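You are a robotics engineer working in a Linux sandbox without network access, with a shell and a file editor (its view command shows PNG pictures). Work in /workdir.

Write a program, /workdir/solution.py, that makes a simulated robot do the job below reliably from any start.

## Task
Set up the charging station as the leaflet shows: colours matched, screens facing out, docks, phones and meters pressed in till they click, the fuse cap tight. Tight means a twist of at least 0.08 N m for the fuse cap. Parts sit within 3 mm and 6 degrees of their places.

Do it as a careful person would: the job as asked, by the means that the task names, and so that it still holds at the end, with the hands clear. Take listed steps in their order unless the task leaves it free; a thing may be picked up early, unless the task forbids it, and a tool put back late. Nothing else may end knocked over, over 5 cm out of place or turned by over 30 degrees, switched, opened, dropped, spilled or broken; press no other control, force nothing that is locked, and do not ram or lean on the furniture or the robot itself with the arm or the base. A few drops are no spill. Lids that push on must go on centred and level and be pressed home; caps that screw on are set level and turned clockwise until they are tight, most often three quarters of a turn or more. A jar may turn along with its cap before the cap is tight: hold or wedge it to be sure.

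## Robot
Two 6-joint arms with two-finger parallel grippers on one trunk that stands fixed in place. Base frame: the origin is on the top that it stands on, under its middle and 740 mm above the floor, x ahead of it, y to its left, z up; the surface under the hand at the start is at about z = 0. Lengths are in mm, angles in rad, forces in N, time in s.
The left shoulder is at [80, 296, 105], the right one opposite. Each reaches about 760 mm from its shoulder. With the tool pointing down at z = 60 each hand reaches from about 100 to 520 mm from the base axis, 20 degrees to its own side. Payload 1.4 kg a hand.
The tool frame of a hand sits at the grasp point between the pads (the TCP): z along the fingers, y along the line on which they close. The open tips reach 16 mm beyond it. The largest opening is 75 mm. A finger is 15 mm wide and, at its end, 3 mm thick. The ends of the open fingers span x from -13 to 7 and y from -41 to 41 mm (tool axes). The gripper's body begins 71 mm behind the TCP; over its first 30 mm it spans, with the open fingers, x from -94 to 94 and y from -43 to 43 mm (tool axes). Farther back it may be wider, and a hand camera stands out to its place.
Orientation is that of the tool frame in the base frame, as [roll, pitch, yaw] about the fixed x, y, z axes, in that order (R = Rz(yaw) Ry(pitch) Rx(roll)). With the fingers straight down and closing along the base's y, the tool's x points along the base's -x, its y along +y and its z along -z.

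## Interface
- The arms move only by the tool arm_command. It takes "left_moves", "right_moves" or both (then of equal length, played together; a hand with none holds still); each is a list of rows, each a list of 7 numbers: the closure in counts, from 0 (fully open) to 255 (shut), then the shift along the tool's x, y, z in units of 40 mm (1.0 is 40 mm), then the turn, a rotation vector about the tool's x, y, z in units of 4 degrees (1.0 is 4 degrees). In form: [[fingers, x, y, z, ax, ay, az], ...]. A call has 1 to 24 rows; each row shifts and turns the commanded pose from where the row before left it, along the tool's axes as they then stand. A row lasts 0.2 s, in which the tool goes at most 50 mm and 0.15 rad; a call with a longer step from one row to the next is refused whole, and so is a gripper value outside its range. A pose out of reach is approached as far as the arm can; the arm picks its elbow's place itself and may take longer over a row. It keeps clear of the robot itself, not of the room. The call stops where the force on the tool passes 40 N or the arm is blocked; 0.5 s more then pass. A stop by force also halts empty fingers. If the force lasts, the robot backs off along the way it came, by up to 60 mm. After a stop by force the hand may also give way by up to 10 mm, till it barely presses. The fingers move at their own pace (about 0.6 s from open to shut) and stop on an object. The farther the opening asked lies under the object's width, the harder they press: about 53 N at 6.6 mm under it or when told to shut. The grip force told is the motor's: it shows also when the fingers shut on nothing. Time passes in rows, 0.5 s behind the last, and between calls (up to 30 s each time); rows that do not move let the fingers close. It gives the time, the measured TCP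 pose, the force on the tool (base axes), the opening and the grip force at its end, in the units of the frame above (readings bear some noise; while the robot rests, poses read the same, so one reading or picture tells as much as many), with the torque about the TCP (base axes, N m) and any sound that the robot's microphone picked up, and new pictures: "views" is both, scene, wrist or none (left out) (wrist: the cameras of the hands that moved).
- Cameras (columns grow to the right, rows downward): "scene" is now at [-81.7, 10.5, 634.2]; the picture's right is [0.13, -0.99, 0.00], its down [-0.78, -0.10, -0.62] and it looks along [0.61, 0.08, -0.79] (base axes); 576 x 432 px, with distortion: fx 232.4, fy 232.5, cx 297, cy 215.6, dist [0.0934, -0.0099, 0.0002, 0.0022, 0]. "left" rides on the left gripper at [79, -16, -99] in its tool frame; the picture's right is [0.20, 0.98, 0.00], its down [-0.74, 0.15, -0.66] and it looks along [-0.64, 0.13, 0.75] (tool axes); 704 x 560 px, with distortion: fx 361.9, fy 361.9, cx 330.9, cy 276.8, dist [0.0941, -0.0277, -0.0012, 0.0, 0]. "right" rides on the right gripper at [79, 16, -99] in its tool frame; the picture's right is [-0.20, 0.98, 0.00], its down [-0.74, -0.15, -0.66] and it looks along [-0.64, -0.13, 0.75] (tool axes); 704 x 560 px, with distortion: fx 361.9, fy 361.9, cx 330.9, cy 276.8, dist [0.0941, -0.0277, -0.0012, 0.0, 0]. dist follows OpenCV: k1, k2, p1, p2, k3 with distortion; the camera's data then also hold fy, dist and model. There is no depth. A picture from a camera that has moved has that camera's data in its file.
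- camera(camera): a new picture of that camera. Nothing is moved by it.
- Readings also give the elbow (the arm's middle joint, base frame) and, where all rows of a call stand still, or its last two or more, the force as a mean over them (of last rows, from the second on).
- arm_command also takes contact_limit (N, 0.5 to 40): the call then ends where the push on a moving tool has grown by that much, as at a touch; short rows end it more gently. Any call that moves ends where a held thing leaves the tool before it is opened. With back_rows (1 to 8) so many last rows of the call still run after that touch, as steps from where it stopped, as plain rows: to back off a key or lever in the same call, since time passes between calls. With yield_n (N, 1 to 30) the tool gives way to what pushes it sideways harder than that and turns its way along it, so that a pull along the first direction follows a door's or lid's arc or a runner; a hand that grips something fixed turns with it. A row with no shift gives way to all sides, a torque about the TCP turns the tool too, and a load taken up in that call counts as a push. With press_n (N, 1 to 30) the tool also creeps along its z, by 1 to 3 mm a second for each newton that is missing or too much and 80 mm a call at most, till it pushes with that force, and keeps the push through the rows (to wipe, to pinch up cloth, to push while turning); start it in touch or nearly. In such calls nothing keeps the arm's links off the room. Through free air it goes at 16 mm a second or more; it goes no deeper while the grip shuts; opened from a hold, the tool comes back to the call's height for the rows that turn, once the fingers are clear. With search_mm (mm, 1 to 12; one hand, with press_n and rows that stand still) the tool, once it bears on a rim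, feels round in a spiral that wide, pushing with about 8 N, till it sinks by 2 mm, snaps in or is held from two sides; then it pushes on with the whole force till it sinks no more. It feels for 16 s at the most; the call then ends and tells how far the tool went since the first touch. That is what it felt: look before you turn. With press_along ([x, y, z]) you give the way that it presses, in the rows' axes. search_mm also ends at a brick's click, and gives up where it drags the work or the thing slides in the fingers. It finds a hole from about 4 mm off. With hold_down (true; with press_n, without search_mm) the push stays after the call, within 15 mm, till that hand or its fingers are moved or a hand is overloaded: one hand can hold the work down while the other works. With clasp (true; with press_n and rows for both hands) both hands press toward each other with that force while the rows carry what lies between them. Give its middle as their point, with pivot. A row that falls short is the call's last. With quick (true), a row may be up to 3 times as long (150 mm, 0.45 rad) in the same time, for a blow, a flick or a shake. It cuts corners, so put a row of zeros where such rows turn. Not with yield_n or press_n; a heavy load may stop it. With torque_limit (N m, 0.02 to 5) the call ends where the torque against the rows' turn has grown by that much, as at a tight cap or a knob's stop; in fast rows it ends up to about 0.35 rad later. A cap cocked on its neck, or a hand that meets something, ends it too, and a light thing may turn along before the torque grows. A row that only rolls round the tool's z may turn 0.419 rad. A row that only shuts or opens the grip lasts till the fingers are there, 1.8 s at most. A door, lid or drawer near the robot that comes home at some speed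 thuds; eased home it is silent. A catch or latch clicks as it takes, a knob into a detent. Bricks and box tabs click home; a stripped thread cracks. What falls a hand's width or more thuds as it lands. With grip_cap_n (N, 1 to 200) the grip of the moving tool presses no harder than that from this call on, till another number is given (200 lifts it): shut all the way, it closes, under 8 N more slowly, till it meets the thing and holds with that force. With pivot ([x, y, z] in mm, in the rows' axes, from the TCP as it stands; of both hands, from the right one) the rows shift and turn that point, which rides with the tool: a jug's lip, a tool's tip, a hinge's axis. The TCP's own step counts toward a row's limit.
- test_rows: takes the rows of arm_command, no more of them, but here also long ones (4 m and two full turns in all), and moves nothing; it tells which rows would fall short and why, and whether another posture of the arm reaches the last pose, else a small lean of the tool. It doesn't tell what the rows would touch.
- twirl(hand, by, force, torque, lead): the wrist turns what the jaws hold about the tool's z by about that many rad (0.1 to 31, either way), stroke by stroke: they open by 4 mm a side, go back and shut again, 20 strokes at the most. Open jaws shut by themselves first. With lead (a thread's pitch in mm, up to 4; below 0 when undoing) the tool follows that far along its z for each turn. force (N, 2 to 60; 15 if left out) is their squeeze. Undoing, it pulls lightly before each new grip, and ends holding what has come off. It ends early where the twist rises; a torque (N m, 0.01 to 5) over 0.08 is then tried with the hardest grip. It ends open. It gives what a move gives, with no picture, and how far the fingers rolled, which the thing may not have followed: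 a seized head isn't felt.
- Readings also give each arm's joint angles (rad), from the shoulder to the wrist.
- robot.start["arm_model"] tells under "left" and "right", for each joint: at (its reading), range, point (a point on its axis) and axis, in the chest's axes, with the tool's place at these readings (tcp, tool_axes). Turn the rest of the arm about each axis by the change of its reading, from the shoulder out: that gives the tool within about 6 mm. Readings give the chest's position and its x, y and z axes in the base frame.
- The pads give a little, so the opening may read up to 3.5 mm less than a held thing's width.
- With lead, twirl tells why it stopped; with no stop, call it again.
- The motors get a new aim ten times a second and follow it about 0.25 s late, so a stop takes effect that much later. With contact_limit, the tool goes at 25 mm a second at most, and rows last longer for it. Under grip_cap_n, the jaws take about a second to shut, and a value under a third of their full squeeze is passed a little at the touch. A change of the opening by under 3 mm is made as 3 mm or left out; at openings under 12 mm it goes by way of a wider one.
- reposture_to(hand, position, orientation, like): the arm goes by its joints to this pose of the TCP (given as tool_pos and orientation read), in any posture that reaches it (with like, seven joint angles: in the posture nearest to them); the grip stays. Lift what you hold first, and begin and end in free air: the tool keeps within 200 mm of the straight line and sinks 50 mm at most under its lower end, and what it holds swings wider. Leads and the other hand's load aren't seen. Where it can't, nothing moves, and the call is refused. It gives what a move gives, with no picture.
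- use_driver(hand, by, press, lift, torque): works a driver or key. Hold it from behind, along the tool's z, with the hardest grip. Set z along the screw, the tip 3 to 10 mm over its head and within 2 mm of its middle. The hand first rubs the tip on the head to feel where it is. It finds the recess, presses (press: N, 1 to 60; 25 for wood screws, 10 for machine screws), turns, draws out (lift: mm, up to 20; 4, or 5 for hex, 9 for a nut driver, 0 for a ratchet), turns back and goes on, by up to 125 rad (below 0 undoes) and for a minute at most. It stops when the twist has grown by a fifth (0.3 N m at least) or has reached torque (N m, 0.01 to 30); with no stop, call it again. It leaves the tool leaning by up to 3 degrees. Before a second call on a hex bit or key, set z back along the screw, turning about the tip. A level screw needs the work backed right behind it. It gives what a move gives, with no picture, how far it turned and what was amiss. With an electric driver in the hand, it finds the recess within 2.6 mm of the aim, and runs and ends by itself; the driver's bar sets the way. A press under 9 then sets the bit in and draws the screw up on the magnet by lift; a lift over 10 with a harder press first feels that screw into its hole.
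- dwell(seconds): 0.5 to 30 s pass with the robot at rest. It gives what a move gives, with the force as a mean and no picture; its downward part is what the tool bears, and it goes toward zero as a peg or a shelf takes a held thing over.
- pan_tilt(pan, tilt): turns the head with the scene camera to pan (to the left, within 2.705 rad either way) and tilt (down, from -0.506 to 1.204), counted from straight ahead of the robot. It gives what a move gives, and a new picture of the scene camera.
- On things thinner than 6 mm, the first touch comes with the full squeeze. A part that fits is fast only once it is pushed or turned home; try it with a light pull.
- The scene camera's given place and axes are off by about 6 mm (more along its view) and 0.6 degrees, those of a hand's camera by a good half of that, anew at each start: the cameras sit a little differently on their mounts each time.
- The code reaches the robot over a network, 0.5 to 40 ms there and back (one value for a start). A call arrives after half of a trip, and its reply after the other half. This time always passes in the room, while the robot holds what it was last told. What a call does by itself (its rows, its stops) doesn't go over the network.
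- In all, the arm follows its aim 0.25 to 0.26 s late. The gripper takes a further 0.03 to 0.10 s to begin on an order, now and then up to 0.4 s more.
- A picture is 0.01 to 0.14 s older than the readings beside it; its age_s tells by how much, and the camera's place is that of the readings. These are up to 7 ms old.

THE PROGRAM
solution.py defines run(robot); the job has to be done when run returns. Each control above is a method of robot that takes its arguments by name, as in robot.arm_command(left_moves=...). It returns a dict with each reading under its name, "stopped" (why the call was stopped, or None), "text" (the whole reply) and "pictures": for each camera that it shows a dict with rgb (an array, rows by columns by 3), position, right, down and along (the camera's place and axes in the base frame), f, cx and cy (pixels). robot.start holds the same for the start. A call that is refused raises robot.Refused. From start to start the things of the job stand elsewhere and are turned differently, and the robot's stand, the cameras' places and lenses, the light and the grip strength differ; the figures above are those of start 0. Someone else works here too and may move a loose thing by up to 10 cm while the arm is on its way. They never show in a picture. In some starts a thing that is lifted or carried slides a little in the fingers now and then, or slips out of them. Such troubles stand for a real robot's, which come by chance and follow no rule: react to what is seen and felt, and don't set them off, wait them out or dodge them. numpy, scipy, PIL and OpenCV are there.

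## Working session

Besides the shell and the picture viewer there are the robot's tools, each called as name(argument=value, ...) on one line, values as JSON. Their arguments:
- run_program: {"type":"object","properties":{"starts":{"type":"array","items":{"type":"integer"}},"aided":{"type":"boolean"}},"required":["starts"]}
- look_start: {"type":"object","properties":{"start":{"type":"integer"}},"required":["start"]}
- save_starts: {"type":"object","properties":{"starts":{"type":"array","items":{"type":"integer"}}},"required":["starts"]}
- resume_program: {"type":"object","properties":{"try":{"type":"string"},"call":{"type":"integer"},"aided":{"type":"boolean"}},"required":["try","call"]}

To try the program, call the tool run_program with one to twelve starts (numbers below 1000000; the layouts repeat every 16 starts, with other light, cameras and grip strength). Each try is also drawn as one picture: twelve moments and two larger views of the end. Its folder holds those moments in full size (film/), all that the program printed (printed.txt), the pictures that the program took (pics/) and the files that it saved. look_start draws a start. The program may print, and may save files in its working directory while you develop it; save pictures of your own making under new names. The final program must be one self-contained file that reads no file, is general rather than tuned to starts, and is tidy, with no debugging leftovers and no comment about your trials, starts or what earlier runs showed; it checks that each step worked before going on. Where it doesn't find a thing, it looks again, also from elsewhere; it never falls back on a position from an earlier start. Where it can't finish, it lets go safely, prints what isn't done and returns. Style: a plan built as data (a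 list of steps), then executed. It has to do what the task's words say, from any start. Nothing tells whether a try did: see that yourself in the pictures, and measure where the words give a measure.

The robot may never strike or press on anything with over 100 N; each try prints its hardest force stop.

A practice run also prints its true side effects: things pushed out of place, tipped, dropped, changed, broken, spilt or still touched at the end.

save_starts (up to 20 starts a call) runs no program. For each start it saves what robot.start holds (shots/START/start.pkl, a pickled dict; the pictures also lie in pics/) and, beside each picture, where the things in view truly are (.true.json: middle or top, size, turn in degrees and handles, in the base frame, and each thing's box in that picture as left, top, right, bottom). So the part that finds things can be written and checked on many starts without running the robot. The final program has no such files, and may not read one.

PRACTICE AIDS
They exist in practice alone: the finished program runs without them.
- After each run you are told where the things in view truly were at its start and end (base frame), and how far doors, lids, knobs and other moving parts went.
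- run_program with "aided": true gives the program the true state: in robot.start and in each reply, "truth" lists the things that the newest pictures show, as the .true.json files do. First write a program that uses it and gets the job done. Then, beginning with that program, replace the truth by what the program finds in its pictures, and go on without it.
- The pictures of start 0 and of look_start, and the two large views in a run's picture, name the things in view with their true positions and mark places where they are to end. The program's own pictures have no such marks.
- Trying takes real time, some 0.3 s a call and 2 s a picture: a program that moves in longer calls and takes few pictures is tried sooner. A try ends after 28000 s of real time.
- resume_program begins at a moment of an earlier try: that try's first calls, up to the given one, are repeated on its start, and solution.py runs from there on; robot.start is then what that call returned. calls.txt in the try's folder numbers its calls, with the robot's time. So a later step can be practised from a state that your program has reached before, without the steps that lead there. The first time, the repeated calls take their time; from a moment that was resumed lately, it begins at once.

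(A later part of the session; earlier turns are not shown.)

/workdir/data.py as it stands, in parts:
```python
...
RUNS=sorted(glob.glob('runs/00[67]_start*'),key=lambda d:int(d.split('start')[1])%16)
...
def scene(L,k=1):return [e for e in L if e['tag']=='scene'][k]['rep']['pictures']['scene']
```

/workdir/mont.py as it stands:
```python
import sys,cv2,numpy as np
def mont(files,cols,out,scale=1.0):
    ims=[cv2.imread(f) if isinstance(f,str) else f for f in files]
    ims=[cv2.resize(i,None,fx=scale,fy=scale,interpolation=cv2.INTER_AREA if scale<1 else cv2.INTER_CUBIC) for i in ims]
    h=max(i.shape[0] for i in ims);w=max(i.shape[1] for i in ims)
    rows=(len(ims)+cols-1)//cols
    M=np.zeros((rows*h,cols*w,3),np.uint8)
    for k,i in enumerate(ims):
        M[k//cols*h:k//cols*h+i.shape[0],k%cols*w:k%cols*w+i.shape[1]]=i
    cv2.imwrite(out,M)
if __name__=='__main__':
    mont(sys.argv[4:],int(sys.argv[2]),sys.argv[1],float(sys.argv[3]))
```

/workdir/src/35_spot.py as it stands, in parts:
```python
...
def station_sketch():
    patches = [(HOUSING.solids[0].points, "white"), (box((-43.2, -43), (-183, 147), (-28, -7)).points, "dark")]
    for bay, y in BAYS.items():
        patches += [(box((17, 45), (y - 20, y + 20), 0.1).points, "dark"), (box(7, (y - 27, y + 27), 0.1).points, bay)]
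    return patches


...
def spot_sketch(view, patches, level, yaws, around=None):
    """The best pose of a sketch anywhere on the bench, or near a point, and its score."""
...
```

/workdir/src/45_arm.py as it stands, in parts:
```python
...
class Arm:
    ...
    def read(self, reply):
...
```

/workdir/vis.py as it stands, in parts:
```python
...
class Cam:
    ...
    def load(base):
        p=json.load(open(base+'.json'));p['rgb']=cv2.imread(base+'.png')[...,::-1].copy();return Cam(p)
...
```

```bash
cd /workdir && cat src/40_chain.py src/45_arm.py src/50_survey.py
```

```text
# ---------------------------------------------------------------- kinematics

JOINTS = [0, 1, 3, 4, 5, 6]


class Chain:
    """The six joints of one arm. Every method takes a stack of joint angles or poses."""

    def __init__(self, start, side):
        model = start["arm_model"][side]
        axes, origin = np.array(start["chest axes"]), np.array(start["chest position"])
        self.home, self.range = np.array(model["at"])[JOINTS], np.array(model["range"])[JOINTS]
        self.points = np.array(model["point"])[JOINTS] @ axes + origin
        self.axes = unit(np.array(model["axis"])[JOINTS] @ axes)
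        self.tool = pose(np.array(model["tcp"]) @ axes + origin,
                         Rotation.from_matrix((np.array(model["tool_axes"]) @ axes).T).as_matrix())
        p, a = self.points, self.axes
        wrist = p[5] + a[5] * ((p[4] - p[5]) @ a[5])
        self.wrist, self.roll_axis = apply(inv(self.tool), wrist), a[5] @ self.tool[:3, :3]
        self.bearing = np.arctan2(-a[1, 0], a[1, 1])
        self.links = [self.in_plane(v, self.bearing) for v in np.diff([*p[:4], wrist], axis=0)]
        self.bend_axis = self.in_plane(a[4], self.bearing)
        self.handed = np.sign(np.cross(a[1], a[5]) @ a[4])

    @staticmethod
    def in_plane(v, bearing):
        return v[..., 0] * np.cos(bearing) + v[..., 1] * np.sin(bearing) - 1j * v[..., 2]

    def forward(self, q):
        """The tool's poses, and a point on each joint's axis with that axis."""
        q = np.atleast_2d(q)
        R, shift, points, axes = np.eye(3)[None], np.zeros((1, 3)), [], []
        for p, a, angle in zip(self.points, self.axes, (q - self.home).T):
            at = R @ p + shift
            R = R @ rot(a, angle)
            shift = at - R @ p
            points.append(R @ p + shift)
            axes.append(R @ a)
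        T = np.tile(np.eye(4), (len(q), 1, 1))
        T[:, :3, :3], T[:, :3, 3] = R, shift
        return T @ self.tool, np.stack(points, 1), np.stack(axes, 1)

    def jacobian(self, q, at=(0, 0, 0)):
        """Shift of a point of the tool and turn of the tool, in base axes, for each joint."""
        T, points, axes = self.forward(q)
        lever = (T[:, :3, :3] @ np.asarray(at, float) + T[:, :3, 3])[:, None] - points
        return np.concatenate([np.cross(axes, lever), axes], 2).transpose(0, 2, 1)

    def own_weight(self, q):
        """Torque of the arm's weight about each joint, in N m."""
        T, p, axes = self.forward(q)
        on_tool = [T[:, :3, :3] @ v + T[:, :3, 3] for v in (self.wrist, self.wrist * (1, 1, 0.55))]
        masses = zip((1.3, 1.0, 0.45, 0.4, 0.7), [(p[:, 1] + p[:, 2]) / 2, (p[:, 2] + p[:, 3]) / 2, p[:, 4], *on_tool])
        return sum((np.cross(centre[:, None] - p, -9.81e-3 * kg * Z) * axes).sum(2) * (np.arange(6) <= k + 1)
                   for k, (kg, centre) in enumerate(masses))

    def inverse(self, T):
        """Joint angles, elbow up, and by how much they stay within their ranges (below 0: out of reach)."""
        T = np.reshape(T, (-1, 4, 4))
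        R, a = T[:, :3, :3], self.axes
        shoulder, upper, fore, hand = self.links
        wrist = T[:, :3, 3] + R @ self.wrist - self.points[0]
        bearing = np.arctan2(wrist[:, 1], wrist[:, 0])
        across = np.stack([-np.sin(bearing), np.cos(bearing), 0 * bearing], 1)
        pitch = np.angle(self.in_plane(self.handed * np.cross(across, R @ self.roll_axis), bearing) / self.bend_axis)
        span = self.in_plane(wrist, bearing) - hand * np.exp(1j * pitch) - shoulder
        cosine = (abs(span) ** 2 - abs(upper) ** 2 - abs(fore) ** 2) / (2 * abs(upper * fore))
        elbow = np.arccos(np.clip(cosine, -1, 1)) - np.angle(fore / upper)
        lift = np.angle(span / (upper + fore * np.exp(1j * elbow)))
        swing = bearing - self.bearing
        rest = (rot(Z, swing) @ rot(a[1], pitch)).transpose(0, 2, 1) @ R @ self.tool[:3, :3].T
        v = rest @ a[5]
        bend = np.arctan2(v @ np.cross(a[4], a[5]), v @ a[5])
        v = rot(a[4], -bend) @ rest @ a[4]
        roll = np.arctan2(v @ np.cross(a[5], a[4]), v @ a[4])
        q = self.home + np.stack([swing * a[0, 2], lift, elbow, pitch - lift - elbow, bend, roll], 1)
        q = self.range.mean(1) + wrap(q - self.range.mean(1))
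        return q, np.where(abs(cosine) < 1, self.margin(q), np.minimum(self.margin(q), 1 - abs(cosine)))

    def margin(self, q):
        return np.minimum(q - self.range[:, 0], self.range[:, 1] - q).min(-1)


def tool_axes(yaw, tilt):
    """Fingers down, heading along yaw and tipped forward by tilt (both in degrees)."""
    return rot(Z, np.radians(yaw)) @ rot(Y, -np.radians(tilt)) @ DOWN

# ---------------------------------------------------------------- moving an arm

STIFFNESS = np.array([78, 78, 78, 10, 10, 10.0])
STICTION = np.array([5, 21, 14, 15, 12, 12]) / 2000
SAG = np.array([0, 1, 5, 10, 5, 5]) / 1000
BACKLASH = np.array([3.3, 0.8, 0.4, 1.1, 2.4, 2.1]) / 1000
WIDEST = 75.0


class Arm:
    """One arm. q is what its motors read and aim what they were told; errors turn q into the true angles."""

    def __init__(self, robot, side):
        self.robot, self.side, self.chain = robot, side, Chain(robot.start, side)
        self.errors = np.array([np.zeros(6), SAG, BACKLASH])
        self.lags = np.array([-STICTION, STICTION])
        self.slack, self.closure, self.sounds = np.zeros(6), 0.0, []
        self.held, self.in_hand = None, None
        self.read(robot.start)
        self.aim, self.adrift = self.q.copy(), False
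        self.gains = View(robot.start["pictures"][side]).gains
        self.nominal_mount = inv(self.chain.forward(self.q)[0][0]) @ View(robot.start["pictures"][side]).T
        self.mount = self.nominal_mount

    def read(self, reply):
        self.reply = reply
        value = lambda name: np.array(reply[f"{self.side}_{name}"], float)
        q = value("joint angles")[JOINTS]
        told = pose(value("tool_pos"), Rotation.from_euler("xyz", value("orientation")).as_matrix())
        T, noise = self.chain.forward(q)[0][0], np.repeat([0.12, 0.0006], 3)
        J = self.chain.jacobian(q)[0] / noise[:, None]
        miss = (gap(T, told).reshape(2, 3) @ T[:3, :3].T).ravel() / noise
        self.q = q + np.linalg.solve(J.T @ J + np.eye(6) / 0.0006 ** 2, J.T @ miss)
        self.opening, self.force = float(value("finger_gap")), value("contact_force")

    def error_terms(self, q, slack):
        """What each kind of error (offset, sag, backlash) is multiplied with."""
        q = np.atleast_2d(q)
        return np.stack([np.ones_like(q), self.chain.own_weight(q), -slack + 0 * q], 1)

    def true_angles(self, q, slack):
        return q + (self.error_terms(q, slack) * self.errors).sum(1)

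    def motor_angles(self, true, slack=0.0):
        return true - (self.error_terms(true, slack) * self.errors).sum(1)

    @property
    def angles(self):
        return self.true_angles(self.q, self.slack)[0]

    @property
    def tool(self):
        return self.chain.forward(self.angles)[0][0]

    def solve(self, T):
        """True joint angles for tool poses, and how far their motors stay from the ends of their ranges."""
        true, margin = self.chain.inverse(T)
        return true, np.minimum(margin + 0.02, self.chain.margin(true - self.errors[0]))

    def send(self, aims, opening=None, look=False, **options):
        """Plays one row for each of the aims. Gives why the arm was stopped, if it was."""
        if opening is not None:
            self.closure = float(np.clip(255 * (1 - opening / WIDEST), 0, 255))
        aims = np.clip(aims, self.chain.range[:, 0] + 0.004, self.chain.range[:, 1] - 0.004)
        for first in range(0, len(aims), 24):
            part = aims[first:first + 24]
            poses = self.chain.forward(np.r_[[self.aim], part])[0]
            rows = [[self.closure, *(gap(A, B) / np.repeat([40, np.radians(4)], 3)).tolist()]
                    for A, B in zip(poses, poses[1:])]
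            views = "wrist" if look and first + 24 >= len(aims) else "none"
            before = self.q
            self.take(self.robot.arm_command(**{self.side + "_moves": rows}, views=views, **options))
            stopped = self.reply["stopped"] or ("out of reach" if "out of reach" in self.reply["text"] else None)
            for aim in part if not stopped else []:
                dragged = np.clip(before, aim - self.lags[1], aim - self.lags[0])
                self.slack, before = np.clip(self.slack + (dragged - before) / 0.003, -1, 1), dragged
            self.aim = self.q.copy() if stopped else part[-1]
            if stopped:
                self.adrift = True
                return stopped
        return None

    def take(self, reply):
        self.read(reply)
        self.sounds += [line for line in reply["text"].lower().splitlines() if line.startswith("sound")]

    def rows(self, path, pace=1.0):
        """Aims along a path of aims, at a share of full speed, starting and ending gently."""
        path = np.asarray(path)
        pieces = np.maximum(np.ceil(abs(np.diff(path, axis=0)).max(1) / 0.03).astype(int), 1)
        path = np.concatenate([np.linspace(a, b, n, endpoint=False) for a, b, n in zip(path, path[1:], pieces)] + [path[-1:]])
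        T = self.chain.forward(path)[0]
        turn = Rotation.from_matrix(T[:-1, :3, :3].transpose(0, 2, 1) @ T[1:, :3, :3]).magnitude()
        cost = np.max([norm(np.diff(T[:, :3, 3], axis=0)) / 45, turn / 0.135, abs(np.diff(path, axis=0)).max(1) / 0.2], 0)
        cost = np.r_[0, np.cumsum(cost + 1e-9)]
        for count in itertools.count(1):
            speeds = np.minimum(pace, np.minimum(0.4 * np.arange(1, count + 1), 0.12 * 2.2 ** np.arange(count)[::-1].clip(0, 9)))
            if speeds.sum() >= cost[-1]:
                marks = np.cumsum(speeds) / speeds.sum() * cost[-1]
                return np.stack([np.interp(marks, cost, column) for column in path.T], 1)

    def follow(self, path, pace=1.0, **options):
        """Moves through true joint angles, each motor leading by as much as friction holds it back."""
        path = self.rows(np.r_[[self.angles], np.reshape(path, (-1, 6))], 0.85 * pace)
        slack, trail, aims = self.slack, self.angles, []
        for true, base in zip(path, self.motor_angles(path)):
            moves = abs(true - trail) > 0.0008
            slack, trail = np.where(moves, np.sign(true - trail), slack), np.where(moves, true, trail)
            aims.append((base + slack * self.errors[2], slack))
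        started = abs(path - self.angles).cumsum(0) > 0.0008
        now = self.aim - self.q
        lags = np.array([np.minimum(self.lags[0], now), np.maximum(self.lags[1], now)])
        lags = np.clip(lags, -2.5 * STICTION - 0.005, 2.5 * STICTION + 0.005)
        aims = [np.where(going, motor + np.where(way > 0, lags[1], lags[0]), self.q + self.lags.mean(0))
                for (motor, way), going in zip(aims, started)]
        return self.play(aims, **options)

    def play(self, aims, rest=1, free=True, **options):
        """Sends aims, splitting steps that are too long, and learns each motor's friction from the outcome."""
        T = self.chain.forward(np.r_[[self.aim], aims])[0]
        steps = [gap(A, B) for A, B in zip(T, T[1:])]
        counts = [int(max(norm(d[:3]) / 48, norm(d[3:]) / 0.143)) + 1 for d in steps]
        aims = np.concatenate([np.linspace(a, b, n + 1)[1:] for a, b, n in zip([self.aim, *aims], aims, counts)])
        before = self.q
        stopped = self.send(np.r_[aims, np.tile(aims[-1], (rest, 1))], **options)
        if free and not stopped:
            moved = (abs(self.q - before) > 0.002) & (abs(self.slack) == 1)
            for way in (0, 1):
                these = moved & ((self.slack > 0) == way)
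                lag = np.clip((self.aim - self.q) * self.slack, -0.003, 2.5 * STICTION + 0.005) * self.slack
                self.lags[way, these] += 0.6 * (lag - self.lags[way])[these]
        return stopped

    def line(self, goal):
        """Joint angles along the straight way of the tool to a pose."""
        here = self.tool
        count = int(max(norm(gap(here, goal)[:3]) / 12, norm(gap(here, goal)[3:]) / 0.1)) + 1
        return self.solve([between(here, goal, (k + 1) / count) for k in range(count)])[0]

# ---------------------------------------------------------------- calibration

ERROR_DOUBT = np.array([[50, 40, 40, 50, 50, 60], [0.1, 1.5, 2.5, 6, 6, 3], [1.5, 1, 1, 1.5, 1.5, 1.5]]) / 1000
HEAD_DOUBT = spread((5, 5, 9), 0.6)
ARM_NOISE, HEAD_NOISE, FIT_NOISE = spread(0.7, 0.17), spread(1.5, 0.1), spread(0.2, 0.2)


class Survey:
    """Works out the errors of the arms and the head camera, and the places of things, from all sightings."""

    def __init__(self, arms):
        self.arms, self.head = arms, np.zeros(6)
        self.usual = [arm.errors.copy() for arm in arms]
        self.marks, self.anchors, self.sightings = [], [], []
        self.first_mark = 18 * len(arms) + 6
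        self.solve()

    def add_mark(self, T, cov):
        """A new landmark, believed to be at T. Gives its number."""
        self.marks.append(T)
        self.anchors.append((T, np.linalg.inv(cov)))
        self.cov = block_diag(self.cov, cov)
        return len(self.marks) - 1

    def locate(self, view):
        """Sets the view's pose, and how it moves with each of the errors."""
        view.slopes = np.zeros((6, self.first_mark))
        if view.arm is None:
            view.T, view.noise = view.read @ step(self.head), HEAD_NOISE
            view.slopes[:, -6:] = np.eye(6)
            return
        arm, first = view.arm, 18 * self.arms.index(view.arm)
        true = view.q + (view.terms * arm.errors).sum(0)
        view.T, view.noise = arm.chain.forward(true)[0][0] @ arm.mount, ARM_NOISE
        J = block_diag(view.T[:3, :3].T, view.T[:3, :3].T) @ arm.chain.jacobian(true, arm.mount[:3, 3])[0]
        view.slopes[:, first:first + 18] = np.tile(J, 3) * view.terms.ravel()

    def slopes(self, view, mark, offset):
        """Which unknowns the pose of a thing in a view depends on, how, and the noise that the camera adds."""
        A = carry_over(inv(view.T) @ self.marks[mark] @ offset)
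        columns = np.r_[:self.first_mark, self.first_mark + 6 * mark + np.arange(6)]
        return columns, np.c_[-A @ view.slopes, carry_over(offset)], A @ view.noise @ A.T

    def doubt(self, view, mark, offset):
        columns, H, noise = self.slopes(view, mark, offset)
        return H @ self.cov[np.ix_(columns, columns)] @ H.T + noise

    def add(self, view, mark, offset, play, fit):
        """Notes that a thing, at offset from a landmark give or take play, was seen."""
        weight = np.linalg.solve(np.eye(6) + fit.info @ (self.slopes(view, mark, offset)[2] + FIT_NOISE + play), fit.info)
        self.sightings.append((view, mark, offset, inv(view.T) @ fit.T, (weight + weight.T) / 2))

    def solve(self, rounds=2):
        views = list({id(s[0]): s[0] for s in self.sightings}.values())
        for _ in range(rounds):
            N = block_diag(*[np.diag(ERROR_DOUBT.ravel() ** -2)] * len(self.arms), np.linalg.inv(HEAD_DOUBT),
                           *[weight for _, weight in self.anchors])
            pull = N @ np.concatenate([*[(usual - arm.errors).ravel() for arm, usual in zip(self.arms, self.usual)], -self.head,
                                       *[gap(T, anchor) for T, (anchor, _) in zip(self.marks, self.anchors)]])
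            for k, (view, mark, offset, seen, weight) in enumerate(self.sightings):
                columns, H, _ = self.slopes(view, mark, offset)
                miss = gap(self.marks[mark] @ offset, view.T @ seen)
                if k < self.settled:
                    weight = weight / max(1, miss @ weight @ miss / 25)
                N[np.ix_(columns, columns)] += H.T @ weight @ H
                pull[columns] += H.T @ weight @ miss
            self.settled, self.cov = len(self.sightings), np.linalg.inv(N)
            change = self.cov @ pull
            for k, arm in enumerate(self.arms):
                arm.errors = arm.errors + change[18 * k:18 * k + 18].reshape(3, 6)
            self.head = self.head + change[self.first_mark - 6:self.first_mark]
            self.marks = [T @ step(d) for T, d in zip(self.marks, change[self.first_mark:].reshape(-1, 6))]
            for view in views:
                self.locate(view)
```

```bash
cd /workdir; cat dev.py data.py cal2.py solution.py
```

```text
import pickle,glob,time,sys,os
for _f in sorted(glob.glob('/workdir/src/*.py')): exec(compile(open(_f).read(),_f,'exec'))
np.set_printoptions(precision=2,suppress=True,linewidth=200)
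def show(view,fits=(),crop=None,scale=1,flip=True,pts=(),pad=30,size=None):
    im=(255*np.clip(view.image/1.25,0,1)**.7).astype(np.uint8)[...,::-1]
    if crop is True:
        uv=np.concatenate([f.edges.uv for f in fits if f.count>=6]+[p for p in pts]);lo=np.maximum(uv.min(0)-pad,0).astype(int);hi=np.minimum(uv.max(0)+pad,view.size).astype(int);crop=(*lo,*hi)
    x0,y0,x1,y1=crop or (0,0,*view.size)
    if size:scale=min(size[0]/(x1-x0),size[1]/(y1-y0))
    im=cv2.resize(np.ascontiguousarray(im[y0:y1,x0:x1]),None,fx=scale,fy=scale,interpolation=cv2.INTER_CUBIC)
    def dots(uv,col):
        for u in np.rint((uv-(x0,y0)+.5)*scale-.5).astype(int):
            if 0<=u[0]<im.shape[1] and 0<=u[1]<im.shape[0]:im[u[1]:u[1]+1+(scale>2.5),u[0]:u[0]+1+(scale>2.5)]=col
    for f in fits:
        if f.count>=6:dots(f.edges.uv[f.found],(0,255,0));dots(f.edges.uv[~f.found],(255,0,255))
    for p in pts:dots(p,(0,255,255))
    return np.ascontiguousarray(im[::-1,::-1]) if flip else im
from mont import mont
from scipy.spatial import cKDTree
def tune(build,P,keys,fits,rounds=4,reach=(4,3,2,2,2,2,2,2),covs=None,pri=3.):
    """refine model parameters P[keys] over fits (each keeps its own pose and prior)"""
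    for it in range(rounds):
        sh=build(P);alt=[build({**P,k:P[k]+.05}) for k in keys]
        H=np.eye(len(keys))/pri**2;g=np.zeros(len(keys));rs=[]
        for f in fits:
            f.shape=sh;f.refine(reach[it],reach[it]/3);e=Edges(f.view,sh,f.T,f.others,2.5)
            if e.count<10:continue
            off,tr=e.nearest(reach[it]);w=tr*e.weight**2/(1+(off/(reach[it]/3))**2)**2/.09;D=[]
            for s2 in alt:
                e2=Edges(f.view,s2,f.T,f.others,2.5);dd,ii=cKDTree(np.c_[e2.uv,30*e2.normal]).query(np.c_[e.uv,30*e.normal])
                D.append(np.where(dd<2.5,((e2.uv[ii]-e.uv)*e.normal).sum(1),0)/.05)
            D=np.clip(np.array(D).T,-8,8);C=np.linalg.inv(e.J.T@(w[:,None]*e.J)+f.prior);B=D.T@(w[:,None]*e.J)
            H+=D.T@(w[:,None]*D)-B@C@B.T;g+=D.T@(w*off)-B@C@(e.J.T@(w*off)-f.prior@gap(f.guess,f.T));rs.append(off[tr>.3])
        d=np.linalg.solve(H,g)
        for k,x in zip(keys,d):P[k]=float(P[k]+x)
    sd=np.sqrt(np.diag(np.linalg.inv(H)))
    print('med|res| %.3f'%np.median(abs(np.concatenate(rs))),'support %.2f'%np.mean([f.support for f in fits]),' '.join(f'{k}={P[k]:.2f}({s:.2f})' for k,s in zip(keys,sd)))
    return P
from dev import *
RUNS=sorted(glob.glob('runs/00[67]_start*'),key=lambda d:int(d.split('start')[1])%16)
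def load(d):return pickle.load(open(d+'/log.pkl','rb'))
def truths(L):
    out={}
    for e in L[1:]:
        for t in e['rep'].get('truth',[]):
            if not any(t['name']==o['name'] and norm(np.subtract(t['centre'],o['centre']))<15 for o in out.values()):out[len(out)]=t
    return list(out.values())
def tpose(t):return flat_pose(*t['centre'][:2],t['foot_top_z'][0],np.radians(t['yaw']+90))
def scene(L,k=1):return [e for e in L if e['tag']=='scene'][k]['rep']['pictures']['scene']
from data import *
LAY=pickle.load(open('layouts.pkl','rb'))
STA=LABELS+HOUSING+FUSE_HOLDER+Shape([],[m for b in BAYS for k in HOLES for m in hole_marks(k,b)])
def doit(d,use_truth,verbose=False):
    L=load(d)
    class R:start=L[0]['rep']
    arms=[Arm(R,s) for s in('left','right')];A={a.side:a for a in arms};sv=Survey(arms);lay=LAY[d];tr=truths(L)
    flat=lambda xy,yaw,z=.3,t=.15:spread((xy,xy,z),(t,t,yaw))
    S=flat_pose(*lay['S'][:2,3],STATION_TOP,0);things=[('S',STA,sv.add_mark(S,flat(30,3)),[])]
    sd=.6 if use_truth else 25
    for k in RACKS:
        inside={'phone':phone_shape('red'),'rest':REST,'meter':METER}[k]
        things.append((k,rack_shape(k),sv.add_mark(lay[k],flat(sd*2,3,.7,.4)),[(inside,lay[k]@pose(f),3) for f in RACKS[k][1][:4]]))
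    for t in tr:
        if 'dock' in t['name'] and t['tilt']==0:c=t['name'].split()[0];things.append((c,dock_shape(c),sv.add_mark(tpose(t),flat(sd,1 if use_truth else 10,.3,.3)),[]))
    out=[];views=[]
    for e in L[1:]:
        if e['tag']=='scene' and not views:continue
        if e['tag'] in('park','look'):
            a=A[e['side']];v=View(e['rep']['pictures'][a.side],a.gains);v.arm=a;v.q=e['q'];v.terms=a.error_terms(e['q'],e['slack'])[0];views.append(v);v.tag=e['tag']
            v.T=a.nominal_mount;v.blinds=[(PALM,np.eye(4),0)];B=carry_over(inv(v.T));f=Fit(v,finger_shape(75),np.eye(4),B@spread((2,2,4),.3)@B.T)
            if f.support>getattr(a,'ms',0):a.ms=f.support;a.mount=inv(f.T)@a.nominal_mount
    v=View(scene(L));v.arm=None;v.tag='scene';views=[v]+[v for v in views if v.tag=='look']+[v for v in views if v.tag=='park']
    for v in views:
        for name,sh,m,extra in things:
            sv.locate(v)
            if v.arm:T=v.T@inv(v.arm.mount);v.blinds=[(finger_shape(75)+PALM,T,2)]
            others=[o for n2,s2,m2,ex in things for o in [(Shape(s2.solids),sv.marks[m2],3)][:m2!=m]+ex]
            cov=sv.doubt(v,m,np.eye(4));T=sv.marks[m]
            if name=='S' and np.sqrt(cov[0,0]+cov[1,1])>10 and v.arm:
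                s,T2=spot_sketch(v,station_sketch(),STATION_TOP,(-8,0,8),T[:3,3]);T=T2;cov=cov*.5
                f=Fit(v,LABELS,T,cov,others);T=f.T;cov=cov*.2
            f=Fit(v,sh,T,cov*2,others)
            ok=f.support>.7 and f.count>(150 if name=='S' else 50 if v.arm else 20) and (f.seen>.5 or name=='S')
            if name=='S':out.append('%.2f'%f.support);miss=gap(sv.marks[m],f.T)
            if ok:sv.add(v,m,np.eye(4),np.zeros((6,6)),f);sv.solve()
            elif name=='S' and v.arm and not any(s[0].arm is v.arm for s in sv.sightings):break
    sv.solve(3);r=np.array([gap(s[0].T,sv.marks[s[1]]@inv(s[3])) for s in sv.sightings if s[1]==0 and s[0].arm and s[0].tag=='look'])
    E=[sv.marks[m][:2,3]-sv.anchors[m][0][:2,3] for n,_,m,_ in things[4:]]
    print(d[14:],' '.join(out),'n',len(sv.sightings),'S',sv.marks[0][:3,3].round(1),'%.2f'%np.degrees(yaw_of(sv.marks[0])),'rms',r[:,:3].std().round(2),(1000*r[:,3:].std()).round(1),'dock err',np.mean(E,0).round(1),np.std(E,0).round(1))
    return sv,arms,views
if __name__=='__main__':
    res=[]
    for d in RUNS:
        sv,arms,_=doit(d,True);LAY[d]['S']=sv.marks[0]
        for a in arms:
            q=a.chain.home;T0=a.chain.forward(q)[0][0];T1=a.chain.forward(a.true_angles(q,0.))[0][0]
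            res.append(np.r_[a.errors.ravel()*1000,T1[:3,3]-T0[:3,3]])
    res=np.array(res);pickle.dump(res,open('cal2.pkl','wb'));pickle.dump(LAY,open('layouts.pkl','wb'))
    print(res[:10,[0,1,2,3,4,5,18,19,20]].round());print('mean',res.mean(0).round(1));print('sd',res.std(0).round(1))
import sys;sys.path.insert(0,'/workdir')
exec(open('/workdir/dev.py').read())
def run(robot):
    LOG=[dict(tag='start',rep=robot.start)]
    A={s:Arm(robot,s) for s in('left','right')}
    def go(a,p,yaw,tilt,tag,look=True):
        q,m=a.solve(pose(p,tool_axes(yaw,tilt)))
        if m[0]<.02:print('unreachable',a.side,p,yaw,tilt,m);return
        st=a.follow(q,look=look)
        LOG.append(dict(tag=tag,side=a.side,rep=a.reply,q=a.q,aim=a.aim,slack=a.slack,want=q[0],got=a.angles,st=st))
        if st:print(st)
    for s,a in A.items():
        T=a.tool;a.follow(a.line(pose(T[:3,3]+(-10,0,75),tool_axes(0,25))))
        go(a,(230,340 if s=='left' else -340,270),0,45,'park')
    LOG.append(dict(tag='scene',rep=robot.camera(camera='scene')))
    LOG.append(dict(tag='scene',rep=robot.pan_tilt(pan=.12,tilt=1.0)))
    for s,ps in(('right',[((260,-130,230),30,25),((280,-80,180),-10,20),((220,-250,200),45,20),((300,-220,160),-30,15),((330,-50,150),40,25)]),('left',[((260,230,230),-20,25),((280,170,200),10,20),((220,330,200),-45,20),((280,330,200),30,25),((310,130,190),-40,25)])):
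        a=A[s]
        for k,p in enumerate(ps):
            go(a,*p,'look')
        LOG.append(dict(tag='scene2',side=s,rep=robot.camera(camera='scene')))
        go(a,(230,340 if s=='left' else -340,270),0,45,'back',False)
    pickle.dump(LOG,open('log.pkl','wb'))
```

View /workdir/start0/pics/000_scene.png

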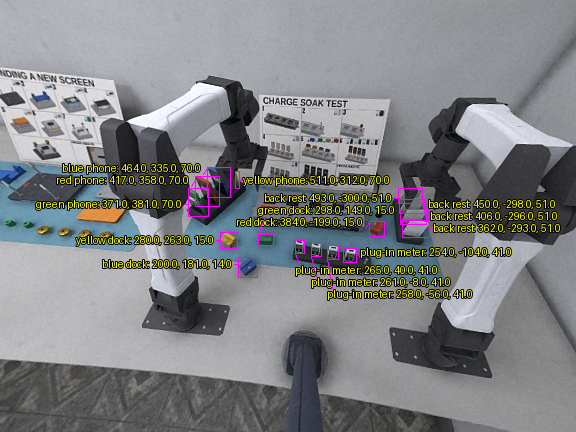

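```bash
cd /workdir && cat mont.py vis.py kin.py; ls runs runs/006_start0 v | head -120; python -c "
import pickle
L=pickle.load(open('runs/006_start0/log.pkl','rb'))
print(L[1]['rep']['text']); print(L[0]['rep'].keys()); print(L[0]['rep']['arm_model']['left'])
for t in L[3]['rep']['truth']: print(t)
"
```

```text
import sys,cv2,numpy as np
def mont(files,cols,out,scale=1.0):
    ims=[cv2.imread(f) if isinstance(f,str) else f for f in files]
    ims=[cv2.resize(i,None,fx=scale,fy=scale,interpolation=cv2.INTER_AREA if scale<1 else cv2.INTER_CUBIC) for i in ims]
    h=max(i.shape[0] for i in ims);w=max(i.shape[1] for i in ims)
    rows=(len(ims)+cols-1)//cols
    M=np.zeros((rows*h,cols*w,3),np.uint8)
    for k,i in enumerate(ims):
        M[k//cols*h:k//cols*h+i.shape[0],k%cols*w:k%cols*w+i.shape[1]]=i
    cv2.imwrite(out,M)
if __name__=='__main__':
    mont(sys.argv[4:],int(sys.argv[2]),sys.argv[1],float(sys.argv[3]))
import numpy as np,cv2,json,pickle
from scipy.spatial.transform import Rotation as Rot
class Cam:
    def __init__(s,p):
        s.rgb=p.get('rgb');s.K=np.array([[p['f'],0,p['cx']],[0,p.get('fy',p['f']),p['cy']],[0,0,1]]);s.d=np.array(p.get('dist',np.zeros(5)),float)
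        s.R=Rot.from_matrix(np.array([p['right'],p['down'],p['along']]).T).as_matrix();s.t=np.array(p['position'],float)
    @staticmethod
    def load(base):
        p=json.load(open(base+'.json'));p['rgb']=cv2.imread(base+'.png')[...,::-1].copy();return Cam(p)
    def projc(s,Q):
        x=Q[...,0]/Q[...,2];y=Q[...,1]/Q[...,2];r2=x*x+y*y;k1,k2,p1,p2,k3=s.d
        g=1+r2*(k1+r2*(k2+r2*k3))
        return np.stack([s.K[0,0]*(x*g+2*p1*x*y+p2*(r2+2*x*x))+s.K[0,2],s.K[1,1]*(y*g+p1*(r2+2*y*y)+2*p2*x*y)+s.K[1,2]],-1)
    def proj(s,P): return s.projc((np.asarray(P,float)-s.t)@s.R)
    def rayc(s,uv):
        u=cv2.undistortPointsIter(np.asarray(uv,float).reshape(-1,1,2),s.K,s.d,None,None,(3,30,1e-9))[:,0]
        return np.c_[u,np.ones(len(u))]
    def plane(s,uv,z):
        r=s.rayc(uv)@s.R.T;return s.t+r*((z-s.t[2])/r[:,2])[:,None]
    def ortho(s,x0,x1,y0,y1,z,res=1.,T=None):
        xs=np.arange(x1,x0,-res);ys=np.arange(y1,y0,-res)
        P=np.stack([*np.meshgrid(xs,ys,indexing='ij'),np.full((len(xs),len(ys)),float(z))],-1)
        if T is not None:P=P@T[:3,:3].T+T[:3,3]
        Q=(P-s.t)@s.R;uv=s.projc(Q).astype(np.float32);uv[(Q[...,2]<1)|(np.hypot(Q[...,0],Q[...,1])>1.7*Q[...,2])]=-9
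        return cv2.remap(s.rgb,uv[...,0],uv[...,1],cv2.INTER_CUBIC)
def save(n,im):cv2.imwrite(f'/workdir/v/{n}.png',np.ascontiguousarray(im[...,::-1]))
import numpy as np
from scipy.spatial.transform import Rotation as Rot
def rot(axis,a):
    return Rot.from_rotvec(np.multiply.outer(a,np.asarray(axis,float))).as_matrix()
def pose(R=None,p=(0,0,0)):
    T=np.eye(4);T[:3,3]=p
    if R is not None:T[:3,:3]=R
    return T
IDX=[0,1,3,4,5,6]
class Kin:
    def __init__(s,start,side):
        m=start['arm_model'][side]
        s.at=np.array(m['at'])[IDX]; s.rng=np.array(m['range'])[IDX]
        C=np.array(start['chest axes']).T; c=np.array(start['chest position'])
        s.pt=np.array(m['point'])[IDX]@C.T+c; ax=np.array(m['axis'])[IDX]@C.T
        s.ax=ax/np.linalg.norm(ax,axis=1)[:,None]
        s.T0=pose(Rot.from_matrix(C@np.array(m['tool_axes']).T).as_matrix(),C@np.array(m['tcp'])+c)
        a5,a6=s.ax[4:];W=s.pt[5]+a6*((s.pt[4]-s.pt[5])@a6)
        s.w=s.T0[:3,:3].T@(W-s.T0[:3,3]);s.az=np.arctan2(-s.ax[1,0],s.ax[1,1])
        out=np.array([np.cos(s.az),np.sin(s.az),0])
        flat=lambda v:v@out-1j*v[2]
        s.sh,s.l1,s.l2,s.l3=flat(s.pt[1]-s.pt[0]),flat(s.pt[2]-s.pt[1]),flat(s.pt[3]-s.pt[2]),flat(W-s.pt[3])
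        s.a5=flat(a5);s.a6=s.T0[:3,:3].T@a6;s.s5=np.sign(np.cross(s.ax[1],a6)@a5)
    def links(s,q):
        q=np.atleast_2d(q);T=np.tile(np.eye(4),(len(q),1,1));out=[]
        for i in range(6):
            S=np.tile(np.eye(4),(len(q),1,1));S[:,:3,:3]=rot(s.ax[i],q[:,i]-s.at[i]);S[:,:3,3]=s.pt[i]-S[:,:3,:3]@s.pt[i]
            T=T@S;out.append(T)
        return out
    def fk(s,q):
        T=s.links(q)[5]@s.T0
        return T if np.ndim(q)>1 else T[0]
    def jac(s,q):
        L=s.links(q);p=(L[5]@s.T0)[0,:3,3]
        A=np.array([L[i][0,:3,:3]@s.ax[i] for i in range(6)]);P=np.array([L[i][0,:3,:3]@s.pt[i]+L[i][0,:3,3] for i in range(6)])
        return np.r_[np.cross(A,p-P).T,A.T]
    def ik(s,T):
        one=T.ndim==2;T=T.reshape(-1,4,4);R=T[:,:3,:3]
        W=T[:,:3,3]+R@s.w-s.pt[0];az=np.arctan2(W[:,1],W[:,0]);z=np.zeros(len(T))
        out=np.stack([np.cos(az),np.sin(az),z],1);n=np.stack([-np.sin(az),np.cos(az),z],1)
        flat=lambda v:(v*out).sum(1)-1j*v[:,2]
        a6=R@s.a6;a5=s.s5*np.cross(n,a6);a5/=np.linalg.norm(a5,axis=1)[:,None]+1e-12
        tot=np.angle(flat(a5)/s.a5);D=flat(W)-s.l3*np.exp(1j*tot)-s.sh
        c=(abs(D)**2-abs(s.l1)**2-abs(s.l2)**2)/(2*abs(s.l1*s.l2))
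        d3=np.arccos(np.clip(c,-1,1))-np.angle(s.l2/s.l1);d2=np.angle(D/(s.l1+s.l2*np.exp(1j*d3)))
        d1=np.angle(np.exp(1j*(az-s.az)))
        M=(rot([0,0,1],d1)@rot(s.ax[1],tot)).transpose(0,2,1)@R@s.T0[:3,:3].T
        b=M@s.ax[5];d5=np.arctan2(b@np.cross(s.ax[4],s.ax[5]),b@s.ax[5])
        b=rot(s.ax[4],-d5)@M@s.ax[4];d6=np.arctan2(b@np.cross(s.ax[5],s.ax[4]),b@s.ax[4])
        q=s.at+np.stack([d1*s.ax[0,2],d2,d3,tot-d2-d3,d5,d6],1)
        mid=s.rng.mean(1);q=mid+(q-mid+np.pi)%(2*np.pi)-np.pi
        m=np.minimum(q-s.rng[:,0],s.rng[:,1]-q).min(1);m=np.where(abs(c)<1,m,np.minimum(m,1-abs(c)))
        return (q[0],m[0]) if one else (q,m)
def ori(yaw,tilt,az=None):
    az=yaw if az is None else az
    yaw,tilt,az=np.radians([yaw,tilt,az])
    return rot([-np.sin(az),np.cos(az),0],-tilt)@rot([0,0,1],yaw)@np.diag([-1.,1,-1])
runs:
002_start14
003_start0
004_start0
004_start2
004_start5
005_start0
006_start0
006_start1
006_start2
006_start3
006_start4
006_start5
006_start6
006_start7
007_start24
007_start25
007_start26
007_start27
007_start28
007_start29
007_start30

runs/006_start0:
calls.txt
film
film.png
log.pkl
pics
printed.txt
solution.py

v:
a.png
a1.png
a2.png
a3.png
b.png
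c.png
clock: 4.5
left_tool_pos: [232.2, 341.3, 282.4]
left_orientation: [3.103, 0.834, 3.113]
left_contact_force: [1.1, -0.2, 1.3]
left_moment: [0.0, -0.03, 0.04]
left_finger_gap: 75.0
left_grip_force: 0.1
left_joint angles: [-0.443, -0.7, 0.0, 1.761, 1.292, 1.264, -0.326]
left_elbow: [-75.0, 236.0, 307.1]
right_tool_pos: [398.3, -294.3, 121.9]
right_orientation: [3.131, -0.021, 3.136]
right_contact_force: [-0.3, -0.1, 0.8]
right_moment: [-0.02, 0.0, 0.0]
right_finger_gap: 75.0
right_grip_force: 0.0
right_joint angles: [0.01, 0.454, 0.0, 1.283, 1.426, 1.56, 0.014]
right_elbow: [196.0, -299.0, 342.0]
left joints allow a turn about the tool's z of: [1.92, -2.269]
chest position: [0.1, -0.0, 105.0]
chest axes: [[1.0, 0.0, 0.0], [0.0, 1.0, 0.0], [0.0, 0.0, 1.0]]
head pan, tilt: [0.133, 0.904]
dict_keys(['stopped', 'text', 'clock', 'left_tool_pos', 'left_orientation', 'left_contact_force', 'left_moment', 'left_finger_gap', 'left_grip_force', 'left_joint angles', 'left_elbow', 'right_tool_pos', 'right_orientation', 'right_contact_force', 'right_moment', 'right_finger_gap', 'right_grip_force', 'right_joint angles', 'right_elbow', 'chest position', 'chest axes', 'head pan, tilt', 'truth', 'pictures', 'arm_model'])
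{'at': [0.20682, 0.4475, 0.0, 1.17635, 1.52245, 1.56155, 0.20124], 'range': [[-2.58309, 3.01942], [-1.53589, 2.05949], [0.0, 0.0], [0.03491, 3.05433], [-1.53589, 1.53589], [0.03491, 3.10669], [-2.05949, 2.05949]], 'point': [[60.0, 300.0, -40.9], [79.6, 295.9, 0.0], [79.6, 295.9, 0.0], [191.4, 272.4, 238.0], [433.9, 221.5, 285.0], [472.2, 213.5, 210.8], [433.4, 221.3, 175.7]], 'axis': [[0.0, 0.0, -1.0], [0.2053, 0.9787, 0.0], [0.0, 0.0, 0.0], [0.2053, 0.9787, 0.0], [0.2053, 0.9787, 0.0], [0.9787, -0.2053, -0.0047], [0.0065, 0.008, 0.9999]], 'slides': [False, False, False, False, False, False, False], 'tcp': [388.5, 220.5, 45.0], 'tool_axes': [[-1.0, 0.0055, 0.0065], [0.0055, 1.0, -0.0081], [-0.0065, -0.008, -0.9999]]}
{'name': 'back rest', 'centre': [362.0, -293.0, 51.0], 'size': [50.0, 4.0, 85.0], 'yaw': -93.0, 'tilt': 0, 'foot_top_z': [8.0, 93.0]}
{'name': 'back rest', 'centre': [406.0, -296.0, 51.0], 'size': [50.0, 4.0, 85.0], 'yaw': -93.0, 'tilt': 0, 'foot_top_z': [8.0, 93.0]}
{'name': 'back rest', 'centre': [450.0, -298.0, 51.0], 'size': [50.0, 4.0, 85.0], 'yaw': -93.0, 'tilt': 0, 'foot_top_z': [8.0, 93.0]}
{'name': 'back rest', 'centre': [493.0, -300.0, 51.0], 'size': [50.0, 4.0, 85.0], 'yaw': -93.0, 'tilt': 0, 'foot_top_z': [8.0, 93.0]}
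{'name': 'red dock', 'centre': [384.0, -199.0, 15.0], 'size': [40.0, 28.0, 26.0], 'yaw': -26.0, 'tilt': 0, 'foot_top_z': [2.0, 29.0]}
{'name': 'red phone', 'centre': [417.0, 358.0, 70.0], 'size': [58.0, 10.0, 124.0], 'yaw': -116.0, 'tilt': 0, 'foot_top_z': [8.0, 132.0]}
{'name': 'plug-in meter', 'centre': [265.0, 40.0, 41.0], 'size': [24.0, 12.0, 62.0], 'yaw': -94.0, 'tilt': 0, 'foot_top_z': [10.0, 72.0]}
{'name': 'yellow dock', 'centre': [280.0, 263.0, 15.0], 'size': [40.0, 28.0, 26.0], 'yaw': 63.0, 'tilt': 0, 'foot_top_z': [2.0, 29.0]}
{'name': 'yellow phone', 'centre': [511.0, 312.0, 70.0], 'size': [58.0, 10.0, 124.0], 'yaw': -116.0, 'tilt': 0, 'foot_top_z': [8.0, 132.0]}
{'name': 'plug-in meter', 'centre': [261.0, -8.0, 41.0], 'size': [24.0, 12.0, 62.0], 'yaw': -94.0, 'tilt': 0, 'foot_top_z': [10.0, 72.0]}
{'name': 'green dock', 'centre': [298.0, 149.0, 15.0], 'size': [40.0, 28.0, 26.0], 'yaw': -87.0, 'tilt': 0, 'foot_top_z': [2.0, 29.0]}
{'name': 'green phone', 'centre': [371.0, 381.0, 70.0], 'size': [58.0, 10.0, 124.0], 'yaw': -116.0, 'tilt': 0, 'foot_top_z': [8.0, 132.0]}
{'name': 'plug-in meter', 'centre': [258.0, -56.0, 41.0], 'size': [24.0, 12.0, 62.0], 'yaw': -94.0, 'tilt': 0, 'foot_top_z': [10.0, 72.0]}
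{'name': 'blue dock', 'centre': [200.0, 181.0, 14.0], 'size': [40.0, 28.0, 26.0], 'yaw': 139.0, 'tilt': 3, 'foot_top_z': [0.0, 29.0]}
{'name': 'blue phone', 'centre': [464.0, 335.0, 70.0], 'size': [58.0, 10.0, 124.0], 'yaw': -116.0, 'tilt': 0, 'foot_top_z': [8.0, 132.0]}
{'name': 'plug-in meter', 'centre': [254.0, -104.0, 41.0], 'size': [24.0, 12.0, 62.0], 'yaw': -94.0, 'tilt': 0, 'foot_top_z': [10.0, 72.0]}
```

```bash
cd /workdir && python - <<'E'
import re
s=open('cal2.py').read()
s=s.replace("s,T2=spot_sketch(v,station_sketch(),STATION_TOP,(-8,0,8),T[:3,3]);T=T2;cov=cov*.5","s,T2=spot_sketch(v,station_sketch(),STATION_TOP,(-8,0,8),T[:3,3])\n                if T2 is None or s<.3:out.append('--');break\n                T=T2;cov=cov*.5")
s=s.replace("ok=f.support>.7 and","ok=f.support>(.84 if name=='S' and v.arm else .7) and")
open('cal2.py','w').write(s)
E
time python cal2.py
```

```text
0 0.87 0.99 0.97 0.96 0.97 0.98 0.95 0.98 0.00 0.99 0.00 0.72 n 26 S [409.   42.2  36.6] 0.18 rms 1.17 3.2 dock err [ 0.2 -0.1] [0.5 0.4]
1 0.86 0.96 0.93 0.94 0.96 0.95 0.94 1.00 0.00 0.97 0.69 0.00 n 22 S [408.9  -7.9  36.6] 0.40 rms 1.12 2.9 dock err [-0.   0.1] [0.1 0.3]
2 0.88 0.99 0.99 0.88 0.92 0.96 1.00 0.99 0.98 0.97 0.00 0.00 n 22 S [357.9  92.4  36.5] 0.30 rms 0.93 2.8 dock err [ 0.1 -0.1] [0.2 0.1]
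3 0.88 0.91 0.92 0.82 0.94 0.98 0.99 0.98 1.00 1.00 0.89 0.00 n 17 S [408.1  92.3  36.6] 0.30 rms 0.89 2.6 dock err [-0.1  0.2] [0.1 0.2]
4 0.85 0.76 -- 0.27 -- 0.26 0.90 0.95 0.94 0.92 0.00 -- n 10 S [415.4 140.9  36.4] -0.75 rms 1.92 4.4 dock err [ 0.2 -0. ] [0.3 0. ]
5 0.88 0.90 0.94 0.74 0.98 0.95 0.95 0.93 0.29 0.97 0.00 0.00 n 18 S [408.9  43.1  36.5] 0.12 rms 0.85 2.4 dock err [0.  0.1] [0.1 0.1]
6 0.89 0.98 0.98 0.98 0.97 0.98 0.99 0.99 1.00 1.00 0.90 0.00 n 23 S [408.5  93.4  36.5] 0.50 rms 0.83 3.1 dock err [-0.  0.] [0.  0.1]
7 0.89 0.59 -- 0.25 -- 0.23 0.97 0.99 0.95 0.99 0.81 -- n 16 S [408.  192.6  36.5] 0.00 rms 0.67 3.0 dock err [0.1 0.1] [0.1 0.3]
24 0.88 0.47 -- 0.35 -- 0.21 0.99 0.98 1.00 0.97 0.00 -- n 15 S [358.5  92.8  36.5] 0.11 rms 0.35 1.3 dock err [0. 0.] [0.  0.1]
25 0.89 0.99 0.96 0.96 1.00 0.97 0.93 0.96 0.00 0.96 0.75 0.74 n 24 S [407.4  -7.5  36.5] 0.09 rms 0.67 2.1 dock err [-0.1  0. ] [0.1 0. ]
26 0.85 1.00 0.99 0.97 0.99 0.99 0.96 0.99 0.00 0.98 0.00 0.00 n 24 S [409.9  -7.3  36.6] 0.23 rms 0.98 2.4 dock err [ 0.1 -0. ] [0.1 0.1]
27 0.88 0.98 0.99 0.93 0.93 0.99 0.97 0.98 0.71 0.99 0.00 0.00 n 30 S [408.5  92.   36.7] 0.13 rms 1.33 2.9 dock err [ 0.3 -0.1] [0.3 0.4]
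28 0.83 0.97 0.96 0.89 0.97 0.96 0.95 0.98 0.86 0.98 0.76 0.00 n 18 S [409.3  93.6  36.4] 0.34 rms 1.32 3.2 dock err [-0.  0.] [0. 0.]
29 0.88 0.99 0.99 0.93 0.99 1.00 0.97 0.99 0.00 0.98 0.00 0.00 n 20 S [410.6  -6.6  36.4] 0.30 rms 1.28 3.7 dock err [0.1 0.1] [0.2 0.1]
30 0.90 0.57 -- -- -- 0.26 0.93 0.96 0.94 0.98 1.00 -- n 16 S [408.7 192.8  36.6] 0.09 rms 0.66 1.6 dock err [0.  0.1] [0.  0.2]
[[  44.  -69.   -4.  -50.   19.   38.    3.  -14.    6.]
 [  -1.   -4.  -23.   -8.  -40. -135.    3.    1.   -2.]
 [  23.   15.  -24.   12.   46.    8.   -2.    2.   -2.]
 [  24.  -29.   -4.  -26.   31.   -1.    3.    3.    0.]
 [   5.   15.  -24.   11.   11.  -13.   -2.    1.   -4.]
 [  31.  -36.   -5.  -34.   35.   -8.    4.    5.   -0.]
 [  -7.   28.  -27.   25.   23.   57.   -5.    4.   -6.]
 [  24.   -6.  -25.   -5.   47.  -13.    2.   -0.   -1.]
 [  15.  -54.  -10.  -61.  -32.  -16.   10.  -10.    2.]
 [   0.    0.    0.    0.    0.    0.   -6.   -0.   -8.]]
mean [  9.8 -12.9 -12.8 -10.3  10.5   4.2   0.    1.4   4.1   7.7   4.6   5.    3.4   0.6   0.5   0.1   2.6   1.8   0.2  -0.8  -1.7]
sd [15.8 24.6  9.8 20.9 22.  40.3  0.   1.2  0.6  2.7  1.9  0.   1.   0.4  0.3  0.8  0.8  0.5  3.9  5.1  3.2]
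real	1m53.086s
user	2m17.548s
sys	0m2.872s
```

```bash
cd /workdir && cat > t.py <<'E'
from data import *
ims=[]
for d in RUNS:
    L=load(d);im=scene(L)['rgb'][20:340,60:576,::-1].copy();cv2.putText(im,str(int(d.split('start')[1])%16),(5,25),0,1,(0,0,255),2);ims.append(im)
mont(ims[:8],3,'v/a.png');mont(ims[8:],3,'v/b.png')
E
python t.py
```

```text
(no output)
```

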